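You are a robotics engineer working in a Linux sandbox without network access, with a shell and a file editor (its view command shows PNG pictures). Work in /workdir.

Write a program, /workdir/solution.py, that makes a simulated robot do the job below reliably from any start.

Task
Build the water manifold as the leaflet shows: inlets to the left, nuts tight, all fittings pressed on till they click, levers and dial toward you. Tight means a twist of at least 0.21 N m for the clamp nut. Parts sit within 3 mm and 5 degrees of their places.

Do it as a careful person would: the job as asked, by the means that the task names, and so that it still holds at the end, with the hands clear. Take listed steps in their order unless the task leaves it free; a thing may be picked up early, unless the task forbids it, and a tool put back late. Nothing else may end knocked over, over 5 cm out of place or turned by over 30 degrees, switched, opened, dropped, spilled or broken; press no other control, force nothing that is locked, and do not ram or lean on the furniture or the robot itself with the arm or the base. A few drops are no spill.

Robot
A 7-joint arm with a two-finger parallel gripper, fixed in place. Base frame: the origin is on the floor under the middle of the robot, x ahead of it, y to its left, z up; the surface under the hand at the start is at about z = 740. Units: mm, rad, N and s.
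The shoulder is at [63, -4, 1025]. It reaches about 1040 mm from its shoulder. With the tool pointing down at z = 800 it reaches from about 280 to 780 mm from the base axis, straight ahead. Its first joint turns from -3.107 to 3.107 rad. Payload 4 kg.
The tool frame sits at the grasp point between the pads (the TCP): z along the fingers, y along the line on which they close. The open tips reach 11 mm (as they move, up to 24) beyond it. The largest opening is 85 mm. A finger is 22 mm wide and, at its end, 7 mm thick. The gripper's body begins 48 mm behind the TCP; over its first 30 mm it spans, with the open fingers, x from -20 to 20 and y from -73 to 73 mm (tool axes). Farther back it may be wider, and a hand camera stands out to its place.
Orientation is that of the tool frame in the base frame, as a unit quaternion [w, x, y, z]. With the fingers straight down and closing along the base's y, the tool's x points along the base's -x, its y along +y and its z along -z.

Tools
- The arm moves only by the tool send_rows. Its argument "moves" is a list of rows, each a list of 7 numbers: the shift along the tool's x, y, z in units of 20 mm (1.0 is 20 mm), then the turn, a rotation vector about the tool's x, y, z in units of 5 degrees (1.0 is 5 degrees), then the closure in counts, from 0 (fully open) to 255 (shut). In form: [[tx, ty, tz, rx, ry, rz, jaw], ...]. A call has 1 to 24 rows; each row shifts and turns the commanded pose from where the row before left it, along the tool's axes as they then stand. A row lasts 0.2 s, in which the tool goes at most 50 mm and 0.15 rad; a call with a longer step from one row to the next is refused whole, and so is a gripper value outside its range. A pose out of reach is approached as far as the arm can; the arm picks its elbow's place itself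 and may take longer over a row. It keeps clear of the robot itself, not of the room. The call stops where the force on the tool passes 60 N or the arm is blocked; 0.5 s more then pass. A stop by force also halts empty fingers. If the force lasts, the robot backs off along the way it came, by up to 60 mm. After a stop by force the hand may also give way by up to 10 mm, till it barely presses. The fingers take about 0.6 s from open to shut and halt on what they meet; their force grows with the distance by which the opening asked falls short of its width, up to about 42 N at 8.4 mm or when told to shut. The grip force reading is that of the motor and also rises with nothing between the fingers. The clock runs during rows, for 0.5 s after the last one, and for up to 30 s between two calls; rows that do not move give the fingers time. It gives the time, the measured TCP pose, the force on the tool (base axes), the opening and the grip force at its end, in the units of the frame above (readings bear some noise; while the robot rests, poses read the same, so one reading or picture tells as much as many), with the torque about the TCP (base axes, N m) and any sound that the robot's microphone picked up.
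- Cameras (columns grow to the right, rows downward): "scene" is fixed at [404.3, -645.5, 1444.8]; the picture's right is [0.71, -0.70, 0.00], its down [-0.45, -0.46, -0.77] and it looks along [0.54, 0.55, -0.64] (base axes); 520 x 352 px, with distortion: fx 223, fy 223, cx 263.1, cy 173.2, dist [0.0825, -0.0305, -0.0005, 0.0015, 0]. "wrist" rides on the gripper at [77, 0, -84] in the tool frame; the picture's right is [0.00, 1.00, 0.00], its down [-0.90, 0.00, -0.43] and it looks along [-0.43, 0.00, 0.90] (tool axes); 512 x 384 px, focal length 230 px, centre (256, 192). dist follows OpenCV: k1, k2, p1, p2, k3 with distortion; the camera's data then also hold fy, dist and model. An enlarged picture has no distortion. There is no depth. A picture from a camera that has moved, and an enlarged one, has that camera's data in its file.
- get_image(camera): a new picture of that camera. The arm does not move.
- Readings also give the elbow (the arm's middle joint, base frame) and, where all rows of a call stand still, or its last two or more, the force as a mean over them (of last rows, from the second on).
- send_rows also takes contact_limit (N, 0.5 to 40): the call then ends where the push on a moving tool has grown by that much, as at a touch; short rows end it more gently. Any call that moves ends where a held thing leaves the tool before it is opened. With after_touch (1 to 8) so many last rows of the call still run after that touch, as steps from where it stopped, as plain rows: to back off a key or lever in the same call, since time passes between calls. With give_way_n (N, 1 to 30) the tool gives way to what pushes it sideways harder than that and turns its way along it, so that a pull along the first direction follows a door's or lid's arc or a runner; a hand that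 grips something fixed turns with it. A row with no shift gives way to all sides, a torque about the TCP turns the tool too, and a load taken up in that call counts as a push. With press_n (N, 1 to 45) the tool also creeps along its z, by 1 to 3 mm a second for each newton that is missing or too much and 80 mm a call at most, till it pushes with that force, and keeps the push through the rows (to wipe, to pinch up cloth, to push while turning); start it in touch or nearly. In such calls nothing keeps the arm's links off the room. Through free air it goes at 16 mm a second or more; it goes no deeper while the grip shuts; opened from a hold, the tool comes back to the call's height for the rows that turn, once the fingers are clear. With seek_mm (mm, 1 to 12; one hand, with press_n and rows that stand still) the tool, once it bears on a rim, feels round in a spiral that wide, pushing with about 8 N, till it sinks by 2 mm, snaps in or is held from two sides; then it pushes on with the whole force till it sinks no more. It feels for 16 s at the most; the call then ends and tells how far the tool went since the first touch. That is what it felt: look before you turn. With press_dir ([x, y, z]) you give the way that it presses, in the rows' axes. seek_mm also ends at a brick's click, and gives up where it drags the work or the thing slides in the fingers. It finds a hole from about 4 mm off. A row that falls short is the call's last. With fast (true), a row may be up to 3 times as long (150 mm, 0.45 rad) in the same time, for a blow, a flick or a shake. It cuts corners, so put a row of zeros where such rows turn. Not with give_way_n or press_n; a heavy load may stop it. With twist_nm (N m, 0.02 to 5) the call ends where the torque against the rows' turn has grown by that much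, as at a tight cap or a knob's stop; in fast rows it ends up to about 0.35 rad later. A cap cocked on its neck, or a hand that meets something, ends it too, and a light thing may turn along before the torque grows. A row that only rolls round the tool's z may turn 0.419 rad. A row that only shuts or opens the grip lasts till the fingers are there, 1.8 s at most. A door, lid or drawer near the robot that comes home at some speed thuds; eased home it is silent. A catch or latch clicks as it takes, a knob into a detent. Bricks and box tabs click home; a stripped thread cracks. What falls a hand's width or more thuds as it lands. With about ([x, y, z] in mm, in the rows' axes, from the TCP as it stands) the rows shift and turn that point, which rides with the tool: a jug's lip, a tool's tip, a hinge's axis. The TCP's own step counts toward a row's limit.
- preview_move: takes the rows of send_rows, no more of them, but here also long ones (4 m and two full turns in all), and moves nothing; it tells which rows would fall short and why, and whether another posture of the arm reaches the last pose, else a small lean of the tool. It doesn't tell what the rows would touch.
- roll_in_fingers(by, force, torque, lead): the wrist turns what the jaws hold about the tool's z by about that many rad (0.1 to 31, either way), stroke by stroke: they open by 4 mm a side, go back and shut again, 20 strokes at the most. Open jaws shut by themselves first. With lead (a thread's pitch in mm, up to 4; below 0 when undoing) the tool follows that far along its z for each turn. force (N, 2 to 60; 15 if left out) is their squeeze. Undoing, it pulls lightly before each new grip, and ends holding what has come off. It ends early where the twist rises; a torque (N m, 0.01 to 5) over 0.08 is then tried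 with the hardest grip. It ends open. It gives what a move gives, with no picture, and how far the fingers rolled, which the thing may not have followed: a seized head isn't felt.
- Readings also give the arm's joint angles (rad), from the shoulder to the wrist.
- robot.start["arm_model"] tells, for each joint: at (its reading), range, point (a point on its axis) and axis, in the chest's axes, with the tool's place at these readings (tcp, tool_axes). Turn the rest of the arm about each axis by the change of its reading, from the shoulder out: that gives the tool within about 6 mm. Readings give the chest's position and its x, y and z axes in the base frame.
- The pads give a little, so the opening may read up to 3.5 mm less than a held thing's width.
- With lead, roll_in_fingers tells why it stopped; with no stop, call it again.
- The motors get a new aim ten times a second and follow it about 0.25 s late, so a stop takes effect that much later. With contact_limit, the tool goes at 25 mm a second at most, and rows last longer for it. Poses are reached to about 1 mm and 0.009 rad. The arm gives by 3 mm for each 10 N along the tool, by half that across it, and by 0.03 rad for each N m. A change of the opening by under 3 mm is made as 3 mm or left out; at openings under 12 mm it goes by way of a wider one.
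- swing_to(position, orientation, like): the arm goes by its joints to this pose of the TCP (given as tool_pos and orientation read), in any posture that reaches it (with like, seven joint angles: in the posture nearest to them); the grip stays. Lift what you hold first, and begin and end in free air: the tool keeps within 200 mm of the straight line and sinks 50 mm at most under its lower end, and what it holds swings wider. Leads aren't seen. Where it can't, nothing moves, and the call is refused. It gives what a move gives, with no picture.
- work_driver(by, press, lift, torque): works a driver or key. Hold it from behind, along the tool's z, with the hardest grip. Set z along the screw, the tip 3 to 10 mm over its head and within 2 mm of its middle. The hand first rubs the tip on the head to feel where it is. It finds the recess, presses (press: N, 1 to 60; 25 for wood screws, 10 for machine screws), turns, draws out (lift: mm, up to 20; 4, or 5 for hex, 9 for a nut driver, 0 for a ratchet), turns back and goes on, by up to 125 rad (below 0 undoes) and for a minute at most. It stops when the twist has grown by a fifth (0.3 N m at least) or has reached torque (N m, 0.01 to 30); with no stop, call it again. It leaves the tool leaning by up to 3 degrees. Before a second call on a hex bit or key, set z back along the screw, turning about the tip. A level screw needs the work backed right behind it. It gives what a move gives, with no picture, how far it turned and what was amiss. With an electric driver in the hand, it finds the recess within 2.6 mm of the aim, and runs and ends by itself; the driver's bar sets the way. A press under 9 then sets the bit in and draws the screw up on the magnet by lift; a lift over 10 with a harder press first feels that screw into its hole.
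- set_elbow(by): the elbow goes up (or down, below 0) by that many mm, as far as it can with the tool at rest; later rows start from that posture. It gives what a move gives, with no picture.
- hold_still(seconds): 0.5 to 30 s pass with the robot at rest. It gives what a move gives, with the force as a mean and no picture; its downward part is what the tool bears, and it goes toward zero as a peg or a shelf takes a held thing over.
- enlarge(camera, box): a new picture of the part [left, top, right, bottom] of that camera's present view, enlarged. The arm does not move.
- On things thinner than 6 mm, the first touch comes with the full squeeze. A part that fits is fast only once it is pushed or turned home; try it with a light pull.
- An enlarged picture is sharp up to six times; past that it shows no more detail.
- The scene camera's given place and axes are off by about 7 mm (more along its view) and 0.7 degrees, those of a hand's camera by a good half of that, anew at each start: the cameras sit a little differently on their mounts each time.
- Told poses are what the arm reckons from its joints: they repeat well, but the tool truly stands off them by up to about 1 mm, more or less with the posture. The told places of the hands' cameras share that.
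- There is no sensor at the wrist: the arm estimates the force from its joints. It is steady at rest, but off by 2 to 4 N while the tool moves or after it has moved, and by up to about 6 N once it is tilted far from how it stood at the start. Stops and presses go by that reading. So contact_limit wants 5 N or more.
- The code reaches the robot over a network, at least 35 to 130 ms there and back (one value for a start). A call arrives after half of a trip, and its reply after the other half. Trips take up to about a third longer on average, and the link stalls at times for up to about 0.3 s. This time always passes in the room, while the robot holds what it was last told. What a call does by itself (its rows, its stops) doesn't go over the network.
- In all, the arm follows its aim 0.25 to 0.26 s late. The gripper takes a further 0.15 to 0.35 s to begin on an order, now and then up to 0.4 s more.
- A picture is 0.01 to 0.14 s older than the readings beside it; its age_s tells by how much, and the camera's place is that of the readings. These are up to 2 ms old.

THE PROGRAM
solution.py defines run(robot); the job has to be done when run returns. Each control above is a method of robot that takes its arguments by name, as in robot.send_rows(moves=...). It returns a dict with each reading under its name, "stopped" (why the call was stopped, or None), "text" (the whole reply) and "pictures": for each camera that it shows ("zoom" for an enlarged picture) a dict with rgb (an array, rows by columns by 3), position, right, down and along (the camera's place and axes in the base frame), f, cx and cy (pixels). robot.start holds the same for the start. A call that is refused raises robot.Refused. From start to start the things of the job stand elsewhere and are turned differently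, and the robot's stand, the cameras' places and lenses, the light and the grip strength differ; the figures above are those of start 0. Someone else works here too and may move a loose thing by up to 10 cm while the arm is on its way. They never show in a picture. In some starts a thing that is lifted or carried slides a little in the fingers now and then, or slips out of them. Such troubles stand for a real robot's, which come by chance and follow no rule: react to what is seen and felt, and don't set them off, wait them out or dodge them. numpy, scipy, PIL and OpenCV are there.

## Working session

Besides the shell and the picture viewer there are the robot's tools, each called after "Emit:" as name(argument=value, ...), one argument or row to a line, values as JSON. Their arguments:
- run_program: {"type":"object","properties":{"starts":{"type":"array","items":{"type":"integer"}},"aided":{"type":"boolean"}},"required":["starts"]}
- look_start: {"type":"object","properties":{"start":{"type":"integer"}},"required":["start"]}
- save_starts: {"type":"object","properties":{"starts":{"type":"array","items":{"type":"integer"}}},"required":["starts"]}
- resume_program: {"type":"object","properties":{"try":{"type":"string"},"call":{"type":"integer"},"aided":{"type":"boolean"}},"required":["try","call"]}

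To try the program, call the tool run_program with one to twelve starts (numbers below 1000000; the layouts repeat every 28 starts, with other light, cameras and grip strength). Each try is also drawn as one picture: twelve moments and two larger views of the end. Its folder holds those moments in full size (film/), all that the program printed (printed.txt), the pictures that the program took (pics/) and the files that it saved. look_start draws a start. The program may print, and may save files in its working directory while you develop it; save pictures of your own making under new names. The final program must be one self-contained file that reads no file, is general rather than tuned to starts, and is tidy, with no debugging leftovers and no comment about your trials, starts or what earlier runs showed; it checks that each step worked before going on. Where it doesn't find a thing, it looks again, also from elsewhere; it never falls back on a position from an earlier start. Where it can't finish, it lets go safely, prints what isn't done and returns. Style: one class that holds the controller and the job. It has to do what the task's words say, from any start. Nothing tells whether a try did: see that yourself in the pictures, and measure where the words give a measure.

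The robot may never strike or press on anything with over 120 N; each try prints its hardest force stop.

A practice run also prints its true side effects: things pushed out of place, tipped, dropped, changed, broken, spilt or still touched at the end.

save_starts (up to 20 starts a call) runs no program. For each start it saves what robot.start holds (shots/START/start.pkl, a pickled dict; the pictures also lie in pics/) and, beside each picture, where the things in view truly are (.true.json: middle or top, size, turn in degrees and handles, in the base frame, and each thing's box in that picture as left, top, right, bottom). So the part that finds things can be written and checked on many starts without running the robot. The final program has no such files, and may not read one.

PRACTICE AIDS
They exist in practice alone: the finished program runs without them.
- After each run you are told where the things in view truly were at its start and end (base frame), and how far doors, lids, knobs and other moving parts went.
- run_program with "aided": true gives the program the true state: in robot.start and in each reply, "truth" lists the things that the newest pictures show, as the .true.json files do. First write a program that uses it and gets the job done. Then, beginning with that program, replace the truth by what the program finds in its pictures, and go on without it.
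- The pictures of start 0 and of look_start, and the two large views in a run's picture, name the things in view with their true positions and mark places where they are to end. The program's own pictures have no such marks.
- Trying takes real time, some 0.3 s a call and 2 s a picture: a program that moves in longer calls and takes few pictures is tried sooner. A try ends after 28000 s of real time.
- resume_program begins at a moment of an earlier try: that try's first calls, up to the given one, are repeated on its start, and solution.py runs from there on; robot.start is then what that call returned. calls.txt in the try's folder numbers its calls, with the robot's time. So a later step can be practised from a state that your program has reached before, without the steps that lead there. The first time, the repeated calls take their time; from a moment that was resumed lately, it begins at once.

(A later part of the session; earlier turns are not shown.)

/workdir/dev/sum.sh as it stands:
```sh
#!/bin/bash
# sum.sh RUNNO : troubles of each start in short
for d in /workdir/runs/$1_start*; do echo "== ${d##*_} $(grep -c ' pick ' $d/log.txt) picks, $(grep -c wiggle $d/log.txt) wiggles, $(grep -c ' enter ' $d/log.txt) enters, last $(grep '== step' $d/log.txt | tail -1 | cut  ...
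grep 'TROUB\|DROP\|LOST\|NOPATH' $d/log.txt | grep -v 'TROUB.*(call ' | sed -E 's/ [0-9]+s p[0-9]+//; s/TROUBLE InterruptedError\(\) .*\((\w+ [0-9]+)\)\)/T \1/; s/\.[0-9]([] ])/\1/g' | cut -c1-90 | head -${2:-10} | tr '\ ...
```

Emit:
run_program(
  starts=[1,2,3,4,6,7,8,9],
)

```text
start 1: the program ran to its end; ended at 326 s after 256 calls; force stops 0; side effects: mf hot2 is still touched; picture: runs/026_start1/film.png
truly, at the start (base frame, mm): red manifold bar middle [675.0, 3.0, 762.0], turned -90.0 degrees; blue manifold bar middle [618.0, 3.0, 762.0], turned -90.0 degrees; clamp strap middle [769.0, 368.0, 745.0], turned -73.0 degrees; clamp strap middle [606.0, -531.0, 745.0], turned -16.0 degrees; red push-fit valve middle [363.0, -84.0, 751.0], turned 21.0 degrees; red push-fit valve middle [568.0, 393.0, 751.0], turned -19.0 degrees; white stop cap middle [674.0, 383.0, 753.0], turned 143.0 degrees; red push-fit valve middle [681.0, 263.0, 751.0], turned 135.0 degrees; red push-fit valve middle [407.0, 321.0, 751.0], turned 141.0 degrees; white stop cap middle [744.0, 88.0, 753.0], turned -93.0 degrees; blue push-fit valve middle [367.0, -236.0, 751.0], turned -165.0 degrees; blue push-fit valve middle [543.0, -345.0, 751.0], turned 58.0 degrees; blue push-fit valve middle [757.0, -275.0, 751.0], turned 158.0 degrees; pressure gauge middle [634.0, -264.0, 751.0], turned 121.0 degrees; blue push-fit valve middle [618.0, -373.0, 751.0], turned -178.0 degrees; blue push-fit valve middle [609.0, -447.0, 751.0], turned 64.0 degrees
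truly, at the end (base frame, mm): red manifold bar middle [550.0, 13.0, 786.0], turned -90.0 degrees; blue manifold bar middle [470.0, 12.0, 786.0], turned -90.0 degrees; clamp strap middle [769.0, 368.0, 745.0], turned -73.0 degrees; clamp strap middle [510.0, 149.0, 795.0], turned 0.0 degrees; red push-fit valve middle [363.0, -84.0, 751.0], turned 21.0 degrees; red push-fit valve middle [568.0, 393.0, 751.0], turned -19.0 degrees; white stop cap middle [672.0, 382.0, 886.0], turned 142.0 degrees; red push-fit valve middle [681.0, 263.0, 751.0], turned 135.0 degrees; red push-fit valve middle [407.0, 321.0, 751.0], turned 141.0 degrees; white stop cap middle [744.0, 88.0, 753.0], turned -93.0 degrees; blue push-fit valve middle [367.0, -236.0, 751.0], turned -165.0 degrees; clamp nut middle [412.0, 509.0, 749.0], turned -140.0 degrees
Not finished: the strap would not go in. Still to be put in: strap, nut, nut, red valve, red valve, red valve, red valve, cap, cap, blue valve, blue valve, blue valve, blue valve, blue valve, gauge
troubles 21 calls 256 t 325 cpu 20 wall 296

start 2: the program ran to its end; ended at 1968 s after 1156 calls; force stops 1, the hardest at 60 N; side effects: none; picture: runs/026_start2/film.png
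truly, at the start (base frame, mm): red manifold bar middle [678.0, 126.0, 762.0], turned -89.0 degrees; blue manifold bar middle [622.0, 114.0, 762.0], turned -88.0 degrees; clamp strap middle [700.0, 499.0, 745.0], turned -70.0 degrees; clamp strap middle [711.0, -150.0, 745.0], turned 54.0 degrees; red push-fit valve middle [451.0, 590.0, 751.0], turned 77.0 degrees; red push-fit valve middle [632.0, 659.0, 751.0], turned 94.0 degrees; white stop cap middle [586.0, 356.0, 753.0], turned 126.0 degrees; red push-fit valve middle [428.0, 460.0, 751.0], turned 84.0 degrees; red push-fit valve middle [748.0, 283.0, 751.0], turned 3.0 degrees; white stop cap middle [390.0, 135.0, 753.0], turned 89.0 degrees; blue push-fit valve middle [492.0, -214.0, 751.0], turned -72.0 degrees; blue push-fit valve middle [608.0, -253.0, 751.0], turned 115.0 degrees; blue push-fit valve middle [383.0, 50.0, 751.0], turned 140.0 degrees; pressure gauge middle [389.0, -127.0, 751.0], turned -11.0 degrees; blue push-fit valve middle [473.0, -310.0, 751.0], turned -58.0 degrees; blue push-fit valve middle [379.0, -317.0, 751.0], turned 164.0 degrees
truly, at the end (base frame, mm): red manifold bar middle [550.0, 113.0, 786.0], turned -90.0 degrees; blue manifold bar middle [470.0, 113.0, 786.0], turned -90.0 degrees; clamp strap middle [510.0, -49.0, 795.0], turned -180.0 degrees; clamp strap middle [511.0, 250.0, 795.0], turned 0.0 degrees; red push-fit valve middle [544.0, 78.0, 822.0], turned -87.0 degrees; red push-fit valve middle [544.0, 34.0, 822.0], turned -88.0 degrees; white stop cap middle [550.0, -10.0, 806.0], turned -171.0 degrees; red push-fit valve middle [544.0, 166.0, 822.0], turned -87.0 degrees; red push-fit valve middle [544.0, 210.0, 822.0], turned -88.0 degrees; white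 stop cap middle [550.0, 122.0, 806.0], turned 150.0 degrees; blue push-fit valve middle [464.0, 210.0, 822.0], turned -88.0 degrees; blue push-fit valve middle [464.0, -10.0, 822.0], turned -90.0 degrees; blue push-fit valve middle [464.0, 34.0, 822.0], turned -88.0 degrees; pressure gauge middle [470.0, 78.0, 827.0], turned -89.0 degrees; blue push-fit valve middle [464.0, 122.0, 822.0], turned -90.0 degrees; blue push-fit valve middle [464.0, 166.0, 822.0], turned -89.0 degrees
troubles 4 calls 1156 t 1967 cpu 45 wall 1691

start 3: the program ran to its end; ended at 1814 s after 1055 calls; force stops 0; side effects: none; picture: runs/026_start3/film.png
truly, at the start (base frame, mm): red manifold bar middle [625.0, -47.0, 762.0], turned -90.0 degrees; blue manifold bar middle [560.0, -16.0, 762.0], turned 94.0 degrees; clamp strap middle [649.0, 316.0, 745.0], turned -75.0 degrees; clamp strap middle [466.0, -529.0, 745.0], turned -69.0 degrees; red push-fit valve middle [581.0, 442.0, 751.0], turned -115.0 degrees; red push-fit valve middle [445.0, 359.0, 751.0], turned -126.0 degrees; white stop cap middle [552.0, 294.0, 753.0], turned -161.0 degrees; red push-fit valve middle [471.0, 270.0, 751.0], turned 10.0 degrees; red push-fit valve middle [434.0, 184.0, 751.0], turned 12.0 degrees; white stop cap middle [336.0, 43.0, 753.0], turned 40.0 degrees; blue push-fit valve middle [359.0, -22.0, 751.0], turned 1.0 degrees; blue push-fit valve middle [413.0, -322.0, 751.0], turned 25.0 degrees; blue push-fit valve middle [336.0, -392.0, 751.0], turned 9.0 degrees; pressure gauge middle [345.0, -497.0, 751.0], turned 128.0 degrees; blue push-fit valve middle [316.0, -279.0, 751.0], turned 106.0 degrees; blue push-fit valve middle [677.0, 24.0, 751.0], turned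 95.0 degrees
truly, at the end (base frame, mm): red manifold bar middle [500.0, -38.0, 786.0], turned -90.0 degrees; blue manifold bar middle [421.0, -36.0, 786.0], turned -90.0 degrees; clamp strap middle [461.0, 100.0, 795.0], turned -180.0 degrees; clamp strap middle [461.0, -199.0, 795.0], turned 0.0 degrees; red push-fit valve middle [494.0, -117.0, 822.0], turned -89.0 degrees; red push-fit valve middle [494.0, -73.0, 822.0], turned -90.0 degrees; white stop cap middle [500.0, -161.0, 806.0], turned 135.0 degrees; red push-fit valve middle [493.0, 59.0, 823.0], turned -91.0 degrees; red push-fit valve middle [494.0, 15.0, 822.0], turned -91.0 degrees; white stop cap middle [500.0, -29.0, 806.0], turned 12.0 degrees; blue push-fit valve middle [414.0, 17.0, 822.0], turned -90.0 degrees; blue push-fit valve middle [414.0, 61.0, 822.0], turned -90.0 degrees; blue push-fit valve middle [414.0, -115.0, 822.0], turned -89.0 degrees; pressure gauge middle [421.0, -71.0, 827.0], turned -89.0 degrees; blue push-fit valve middle [414.0, -27.0, 822.0], turned -90.0 degrees; blue push-fit valve middle [415.0, -159.0, 822.0], turned -90.0 degrees
troubles 0 calls 1055 t 1813 cpu 40 wall 1589

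start 4: the program ran to its end; ended at 1937 s after 1176 calls; force stops 0; side effects: none; picture: runs/026_start4/film.png
truly, at the start (base frame, mm): red manifold bar middle [487.0, 466.0, 762.0], turned -46.0 degrees; blue manifold bar middle [464.0, 413.0, 762.0], turned -46.0 degrees; clamp strap middle [275.0, 672.0, 745.0], turned -173.0 degrees; clamp strap middle [779.0, 306.0, 745.0], turned -76.0 degrees; red push-fit valve middle [218.0, 318.0, 751.0], turned -6.0 degrees; red push-fit valve middle [125.0, 484.0, 751.0], turned 85.0 degrees; white stop cap middle [199.0, 747.0, 753.0], turned -20.0 degrees; red push-fit valve middle [8.0, 535.0, 751.0], turned 3.0 degrees; red push-fit valve middle [105.0, 594.0, 751.0], turned 42.0 degrees; white stop cap middle [-44.0, 678.0, 753.0], turned 72.0 degrees; blue push-fit valve middle [629.0, 250.0, 751.0], turned -62.0 degrees; blue push-fit valve middle [582.0, 177.0, 751.0], turned -43.0 degrees; blue push-fit valve middle [511.0, 135.0, 751.0], turned -49.0 degrees; pressure gauge middle [608.0, 410.0, 751.0], turned -64.0 degrees; blue push-fit valve middle [719.0, 164.0, 751.0], turned 131.0 degrees; blue push-fit valve middle [426.0, 168.0, 751.0], turned 139.0 degrees
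truly, at the end (base frame, mm): red manifold bar middle [380.0, 398.0, 786.0], turned -45.0 degrees; blue manifold bar middle [323.0, 342.0, 786.0], turned -45.0 degrees; clamp strap middle [255.0, 467.0, 795.0], turned -135.0 degrees; clamp strap middle [468.0, 255.0, 795.0], turned -135.0 degrees; red push-fit valve middle [338.0, 431.0, 822.0], turned -46.0 degrees; red push-fit valve middle [401.0, 369.0, 822.0], turned -45.0 degrees; white stop cap middle [467.0, 311.0, 806.0], turned 89.0 degrees; red push-fit valve middle [432.0, 338.0, 822.0], turned -46.0 degrees; red push-fit valve middle [307.0, 462.0, 822.0], turned -46.0 degrees; white stop cap middle [374.0, 404.0, 806.0], turned 180.0 degrees; blue push-fit valve middle [312.0, 344.0, 822.0], turned -46.0 degrees; blue push-fit valve middle [281.0, 375.0, 822.0], turned -44.0 degrees; blue push-fit valve middle [250.0, 406.0, 822.0], turned -44.0 degrees; pressure gauge middle [348.0, 317.0, 827.0], turned -45.0 degrees; blue push-fit valve middle [405.0, 250.0, 822.0], turned -45.0 degrees; blue push-fit valve middle [374.0, 281.0, 822.0], turned -46.0 degrees
troubles 1 calls 1176 t 1936 cpu 47 wall 1674

start 6: the program ran to its end; ended at 312 s after 205 calls; force stops 0; side effects: none; picture: runs/026_start6/film.png
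truly, at the start (base frame, mm): red manifold bar middle [475.0, 550.0, 762.0], turned -45.0 degrees; blue manifold bar middle [435.0, 510.0, 762.0], turned -45.0 degrees; clamp strap middle [126.0, 809.0, 745.0], turned 156.0 degrees; clamp strap middle [746.0, 198.0, 745.0], turned -61.0 degrees; red push-fit valve middle [178.0, 602.0, 751.0], turned 93.0 degrees; red push-fit valve middle [221.0, 849.0, 751.0], turned -132.0 degrees; white stop cap middle [428.0, 694.0, 753.0], turned -75.0 degrees; red push-fit valve middle [127.0, 647.0, 751.0], turned -61.0 degrees; red push-fit valve middle [241.0, 409.0, 751.0], turned -5.0 degrees; white stop cap middle [45.0, 656.0, 753.0], turned -10.0 degrees; blue push-fit valve middle [567.0, 110.0, 751.0], turned 91.0 degrees; blue push-fit valve middle [729.0, 367.0, 751.0], turned 131.0 degrees; blue push-fit valve middle [574.0, 254.0, 751.0], turned 112.0 degrees; pressure gauge middle [401.0, 200.0, 751.0], turned -155.0 degrees; blue push-fit valve middle [476.0, 128.0, 751.0], turned -96.0 degrees; blue push-fit valve middle [496.0, 646.0, 751.0], turned 65.0 degrees
truly, at the end (base frame, mm): red manifold bar middle [380.0, 468.0, 786.0], turned -45.0 degrees; blue manifold bar middle [323.0, 413.0, 799.0], turned -45.0 degrees; clamp strap middle [126.0, 809.0, 745.0], turned 156.0 degrees; clamp strap middle [746.0, 198.0, 745.0], turned -61.0 degrees; red push-fit valve middle [178.0, 602.0, 751.0], turned 93.0 degrees; red push-fit valve middle [221.0, 849.0, 751.0], turned -132.0 degrees; white stop cap middle [428.0, 694.0, 753.0], turned -75.0 degrees; red push-fit valve middle [127.0, 647.0, 751.0], turned -61.0 degrees; red push-fit valve middle [241.0, 409.0, 751.0], turned -5.0 degrees; white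 stop cap middle [45.0, 656.0, 753.0], turned -10.0 degrees; blue push-fit valve middle [567.0, 110.0, 751.0], turned 91.0 degrees; blue push-fit valve middle [729.0, 367.0, 751.0], turned 131.0 degrees; blue push-fit valve middle [574.0, 254.0, 751.0], turned 112.0 degrees; pressure gauge middle [401.0, 200.0, 751.0], turned -155.0 degrees; blue push-fit valve middle [476.0, 128.0, 751.0], turned -96.0 degrees; blue push-fit valve middle [496.0, 646.0, 751.0], turned 65.0 degrees
Not finished: no blue bar is to be found. Still to be put in: blue bar, strap, strap, nut, nut, red valve, red valve, red valve, red valve, cap, cap, blue valve, blue valve, blue valve, blue valve, blue valve, gauge
troubles 1 calls 205 t 311 cpu 23 wall 272

start 7: the program ran to its end; ended at 1805 s after 1039 calls; force stops 0; side effects: none; picture: runs/026_start7/film.png
truly, at the start (base frame, mm): red manifold bar middle [663.0, -300.0, 762.0], turned 84.0 degrees; blue manifold bar middle [581.0, 82.0, 762.0], turned -89.0 degrees; clamp strap middle [617.0, 419.0, 745.0], turned 9.0 degrees; clamp strap middle [567.0, -204.0, 745.0], turned -79.0 degrees; red push-fit valve middle [353.0, 183.0, 751.0], turned -55.0 degrees; red push-fit valve middle [382.0, 517.0, 751.0], turned 114.0 degrees; white stop cap middle [322.0, 399.0, 753.0], turned 42.0 degrees; red push-fit valve middle [419.0, 401.0, 751.0], turned 78.0 degrees; red push-fit valve middle [748.0, 490.0, 751.0], turned 20.0 degrees; white stop cap middle [671.0, 273.0, 753.0], turned -159.0 degrees; blue push-fit valve middle [364.0, 6.0, 753.0], turned -163.0 degrees; blue push-fit valve middle [347.0, -297.0, 751.0], turned -137.0 degrees; blue push-fit valve middle [486.0, -271.0, 751.0],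 turned 144.0 degrees; pressure gauge middle [417.0, -180.0, 751.0], turned -100.0 degrees; blue push-fit valve middle [389.0, -385.0, 751.0], turned 8.0 degrees; blue push-fit valve middle [671.0, 13.0, 751.0], turned -42.0 degrees
truly, at the end (base frame, mm): red manifold bar middle [501.0, 113.0, 786.0], turned -90.0 degrees; blue manifold bar middle [421.0, 114.0, 786.0], turned -90.0 degrees; clamp strap middle [461.0, -51.0, 795.0], turned 0.0 degrees; clamp strap middle [460.0, 250.0, 795.0], turned 0.0 degrees; red push-fit valve middle [494.0, 166.0, 822.0], turned -90.0 degrees; red push-fit valve middle [494.0, 78.0, 822.0], turned -90.0 degrees; white stop cap middle [501.0, -10.0, 806.0], turned 105.0 degrees; red push-fit valve middle [494.0, 210.0, 822.0], turned -90.0 degrees; red push-fit valve middle [495.0, 35.0, 822.0], turned -91.0 degrees; white stop cap middle [501.0, 122.0, 806.0], turned 174.0 degrees; blue push-fit valve middle [364.0, 6.0, 753.0], turned -163.0 degrees; blue push-fit valve middle [414.0, 123.0, 822.0], turned -89.0 degrees; blue push-fit valve middle [414.0, 167.0, 822.0], turned -90.0 degrees; pressure gauge middle [521.0, -239.0, 751.0], turned -30.0 degrees; blue push-fit valve middle [414.0, 35.0, 822.0], turned -90.0 degrees; blue push-fit valve middle [415.0, 211.0, 822.0], turned -89.0 degrees
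Not finished: no blue valve can be taken from where it lies. Still to be put in: blue valve, gauge
troubles 5 calls 1039 t 1804 cpu 46 wall 1546

start 8: the program ran to its end; ended at 1868 s after 1107 calls; force stops 0; side effects: none; picture: runs/026_start8/film.png
truly, at the start (base frame, mm): red manifold bar middle [644.0, -46.0, 762.0], turned -99.0 degrees; blue manifold bar middle [568.0, -47.0, 762.0], turned -90.0 degrees; clamp strap middle [676.0, 232.0, 745.0], turned 34.0 degrees; clamp strap middle [591.0, -322.0, 745.0], turned -95.0 degrees; red push-fit valve middle [552.0, 230.0, 751.0], turned 142.0 degrees; red push-fit valve middle [601.0, 359.0, 751.0], turned 98.0 degrees; white stop cap middle [435.0, 285.0, 753.0], turned 10.0 degrees; red push-fit valve middle [331.0, 241.0, 751.0], turned -59.0 degrees; red push-fit valve middle [332.0, -33.0, 751.0], turned 80.0 degrees; white stop cap middle [431.0, 173.0, 753.0], turned 90.0 degrees; blue push-fit valve middle [524.0, -264.0, 751.0], turned -10.0 degrees; blue push-fit valve middle [470.0, -442.0, 751.0], turned -12.0 degrees; blue push-fit valve middle [391.0, -374.0, 751.0], turned 65.0 degrees; pressure gauge middle [491.0, -612.0, 751.0], turned 103.0 degrees; blue push-fit valve middle [423.0, -293.0, 751.0], turned -167.0 degrees; blue push-fit valve middle [632.0, -559.0, 751.0], turned -43.0 degrees
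truly, at the end (base frame, mm): red manifold bar middle [501.0, -37.0, 786.0], turned -90.0 degrees; blue manifold bar middle [421.0, -38.0, 786.0], turned -90.0 degrees; clamp strap middle [461.0, -200.0, 795.0], turned 0.0 degrees; clamp strap middle [461.0, 100.0, 795.0], turned -1.0 degrees; red push-fit valve middle [494.0, 15.0, 822.0], turned -90.0 degrees; red push-fit valve middle [494.0, -117.0, 822.0], turned -88.0 degrees; white stop cap middle [501.0, -160.0, 806.0], turned -48.0 degrees; red push-fit valve middle [494.0, -73.0, 822.0], turned -88.0 degrees; red push-fit valve middle [494.0, 60.0, 822.0], turned -90.0 degrees; white stop cap middle [501.0, -28.0, 806.0], turned -46.0 degrees; blue push-fit valve middle [414.0, 15.0, 822.0], turned -91.0 degrees; blue push-fit valve middle [415.0, -117.0, 822.0], turned -88.0 degrees; blue push-fit valve middle [414.0, 59.0, 822.0], turned -89.0 degrees; pressure gauge middle [421.0, -73.0, 827.0], turned -90.0 degrees; blue push-fit valve middle [414.0, -29.0, 822.0], turned -90.0 degrees; blue push-fit valve middle [414.0, -161.0, 822.0], turned -90.0 degrees
troubles 3 calls 1107 t 1868 cpu 45 wall 1594

start 9: the program ran to its end; ended at 1957 s after 1121 calls; force stops 0; side effects: none; picture: runs/026_start9/film.png
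truly, at the start (base frame, mm): red manifold bar middle [577.0, 459.0, 762.0], turned 131.0 degrees; blue manifold bar middle [481.0, 435.0, 762.0], turned -42.0 degrees; clamp strap middle [332.0, 740.0, 745.0], turned -106.0 degrees; clamp strap middle [500.0, 97.0, 745.0], turned -12.0 degrees; red push-fit valve middle [242.0, 342.0, 751.0], turned 66.0 degrees; red push-fit valve middle [209.0, 753.0, 751.0], turned -28.0 degrees; white stop cap middle [228.0, 587.0, 753.0], turned -16.0 degrees; red push-fit valve middle [123.0, 522.0, 751.0], turned -131.0 degrees; red push-fit valve middle [107.0, 408.0, 751.0], turned -160.0 degrees; white stop cap middle [-54.0, 625.0, 753.0], turned 115.0 degrees; blue push-fit valve middle [577.0, -5.0, 751.0], turned -114.0 degrees; blue push-fit valve middle [827.0, 324.0, 751.0], turned -113.0 degrees; blue push-fit valve middle [866.0, 173.0, 751.0], turned 57.0 degrees; pressure gauge middle [588.0, 191.0, 751.0], turned -176.0 degrees; blue push-fit valve middle [346.0, 255.0, 753.0], turned -121.0 degrees; blue push-fit valve middle [677.0, 150.0, 751.0], turned -156.0 degrees
truly, at the end (base frame, mm): red manifold bar middle [379.0, 399.0, 786.0], turned -45.0 degrees; blue manifold bar middle [323.0, 343.0, 786.0], turned -45.0 degrees; clamp strap middle [467.0, 255.0, 795.0], turned -135.0 degrees; clamp strap middle [255.0, 467.0, 795.0], turned 45.0 degrees; red push-fit valve middle [431.0, 339.0, 822.0], turned -44.0 degrees; red push-fit valve middle [400.0, 370.0, 822.0], turned -45.0 degrees; white stop cap middle [373.0, 406.0, 806.0], turned 59.0 degrees; red push-fit valve middle [306.0, 463.0, 822.0], turned -45.0 degrees; red push-fit valve middle [338.0, 432.0, 822.0], turned -46.0 degrees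; white stop cap middle [466.0, 312.0, 806.0], turned -140.0 degrees; blue push-fit valve middle [281.0, 376.0, 822.0], turned -45.0 degrees; blue push-fit valve middle [374.0, 282.0, 822.0], turned -46.0 degrees; blue push-fit valve middle [405.0, 251.0, 822.0], turned -45.0 degrees; pressure gauge middle [348.0, 318.0, 827.0], turned -45.0 degrees; blue push-fit valve middle [312.0, 345.0, 822.0], turned -46.0 degrees; blue push-fit valve middle [250.0, 407.0, 822.0], turned -47.0 degrees
troubles 1 calls 1121 t 1957 cpu 45 wall 1653
```

```bash
cd /workdir && ls runs | tail -20 && dev/sum.sh 026 | head -150
```

```text
021_start0
022_start0
022_start19
023_start0
024_start0
024_start19
025_start1
025_start2
025_start3
025_start4
025_start5
025_start6
026_start1
026_start2
026_start3
026_start4
026_start6
026_start7
026_start8
026_start9
== start1 5 picks, 5 wiggles, 4 enters, last 3 strap cpu
#167 T put_down 1347;#171 T put_down 1347;#175 T put_down 1347;#179 T put_down 1347;#183 T put_down 1347;#187 T put_down 1347;#191 T put_down 1347;#195 T put_down 1347;#199 T put_down 1347;#203 T put_down 1347;
== start2 37 picks, 0 wiggles, 18 enters, last 17 gauge cpu
#480 DROP red valve [555 552 857];#580 T pick 1320;#584 LOST cap [390 137 753] 0.00 True;#816 DROP blue valve [439 -289 903];#932 DROP blue valve [494 -280 869];
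== start3 32 picks, 11 wiggles, 20 enters, last 17 gauge cpu

== start4 36 picks, 3 wiggles, 18 enters, last 17 gauge cpu
#1090 T pick 1320;#1095 LOST gauge [608 409 751] 0.00 True;
== start6 2 picks, 14 wiggles, 6 enters, last 1 blue bar
#148 LOST blue bar [320 412 784] 0.34 True;#204 TROUBLE RuntimeError('no blue bar is to be found') ((build 1600) (do_step 1577) (adva;
== start7 34 picks, 1 wiggles, 16 enters, last 16 blue valve
#243 DROP red valve [448 388 796];#422 DROP red valve [362 501 867];#439 DROP red valve [489 483 867];#458 DROP red valve [449 431 922];#1038 TROUBLE RuntimeError('no blue valve can be taken from where it lies') ((build 1600) ;
== start8 36 picks, 6 wiggles, 19 enters, last 17 gauge cpu
#233 DROP red valve [621 -40 884];#244 LOST blue valve [524 -262 750] 0.51 False;#319 DROP red valve [541 206 865];#329 LOST cap [432 174 752] 0.45 False;#1034 T pick 1320;#1038 LOST gauge [491 -611 750] 0.04 True;
== start9 35 picks, 6 wiggles, 18 enters, last 17 gauge cpu
#765 LOST blue valve [342 244 750] 0.66 True;#788 LOST blue valve [100 540 750] 0.20 True;#1045 T put_down 1347;
```

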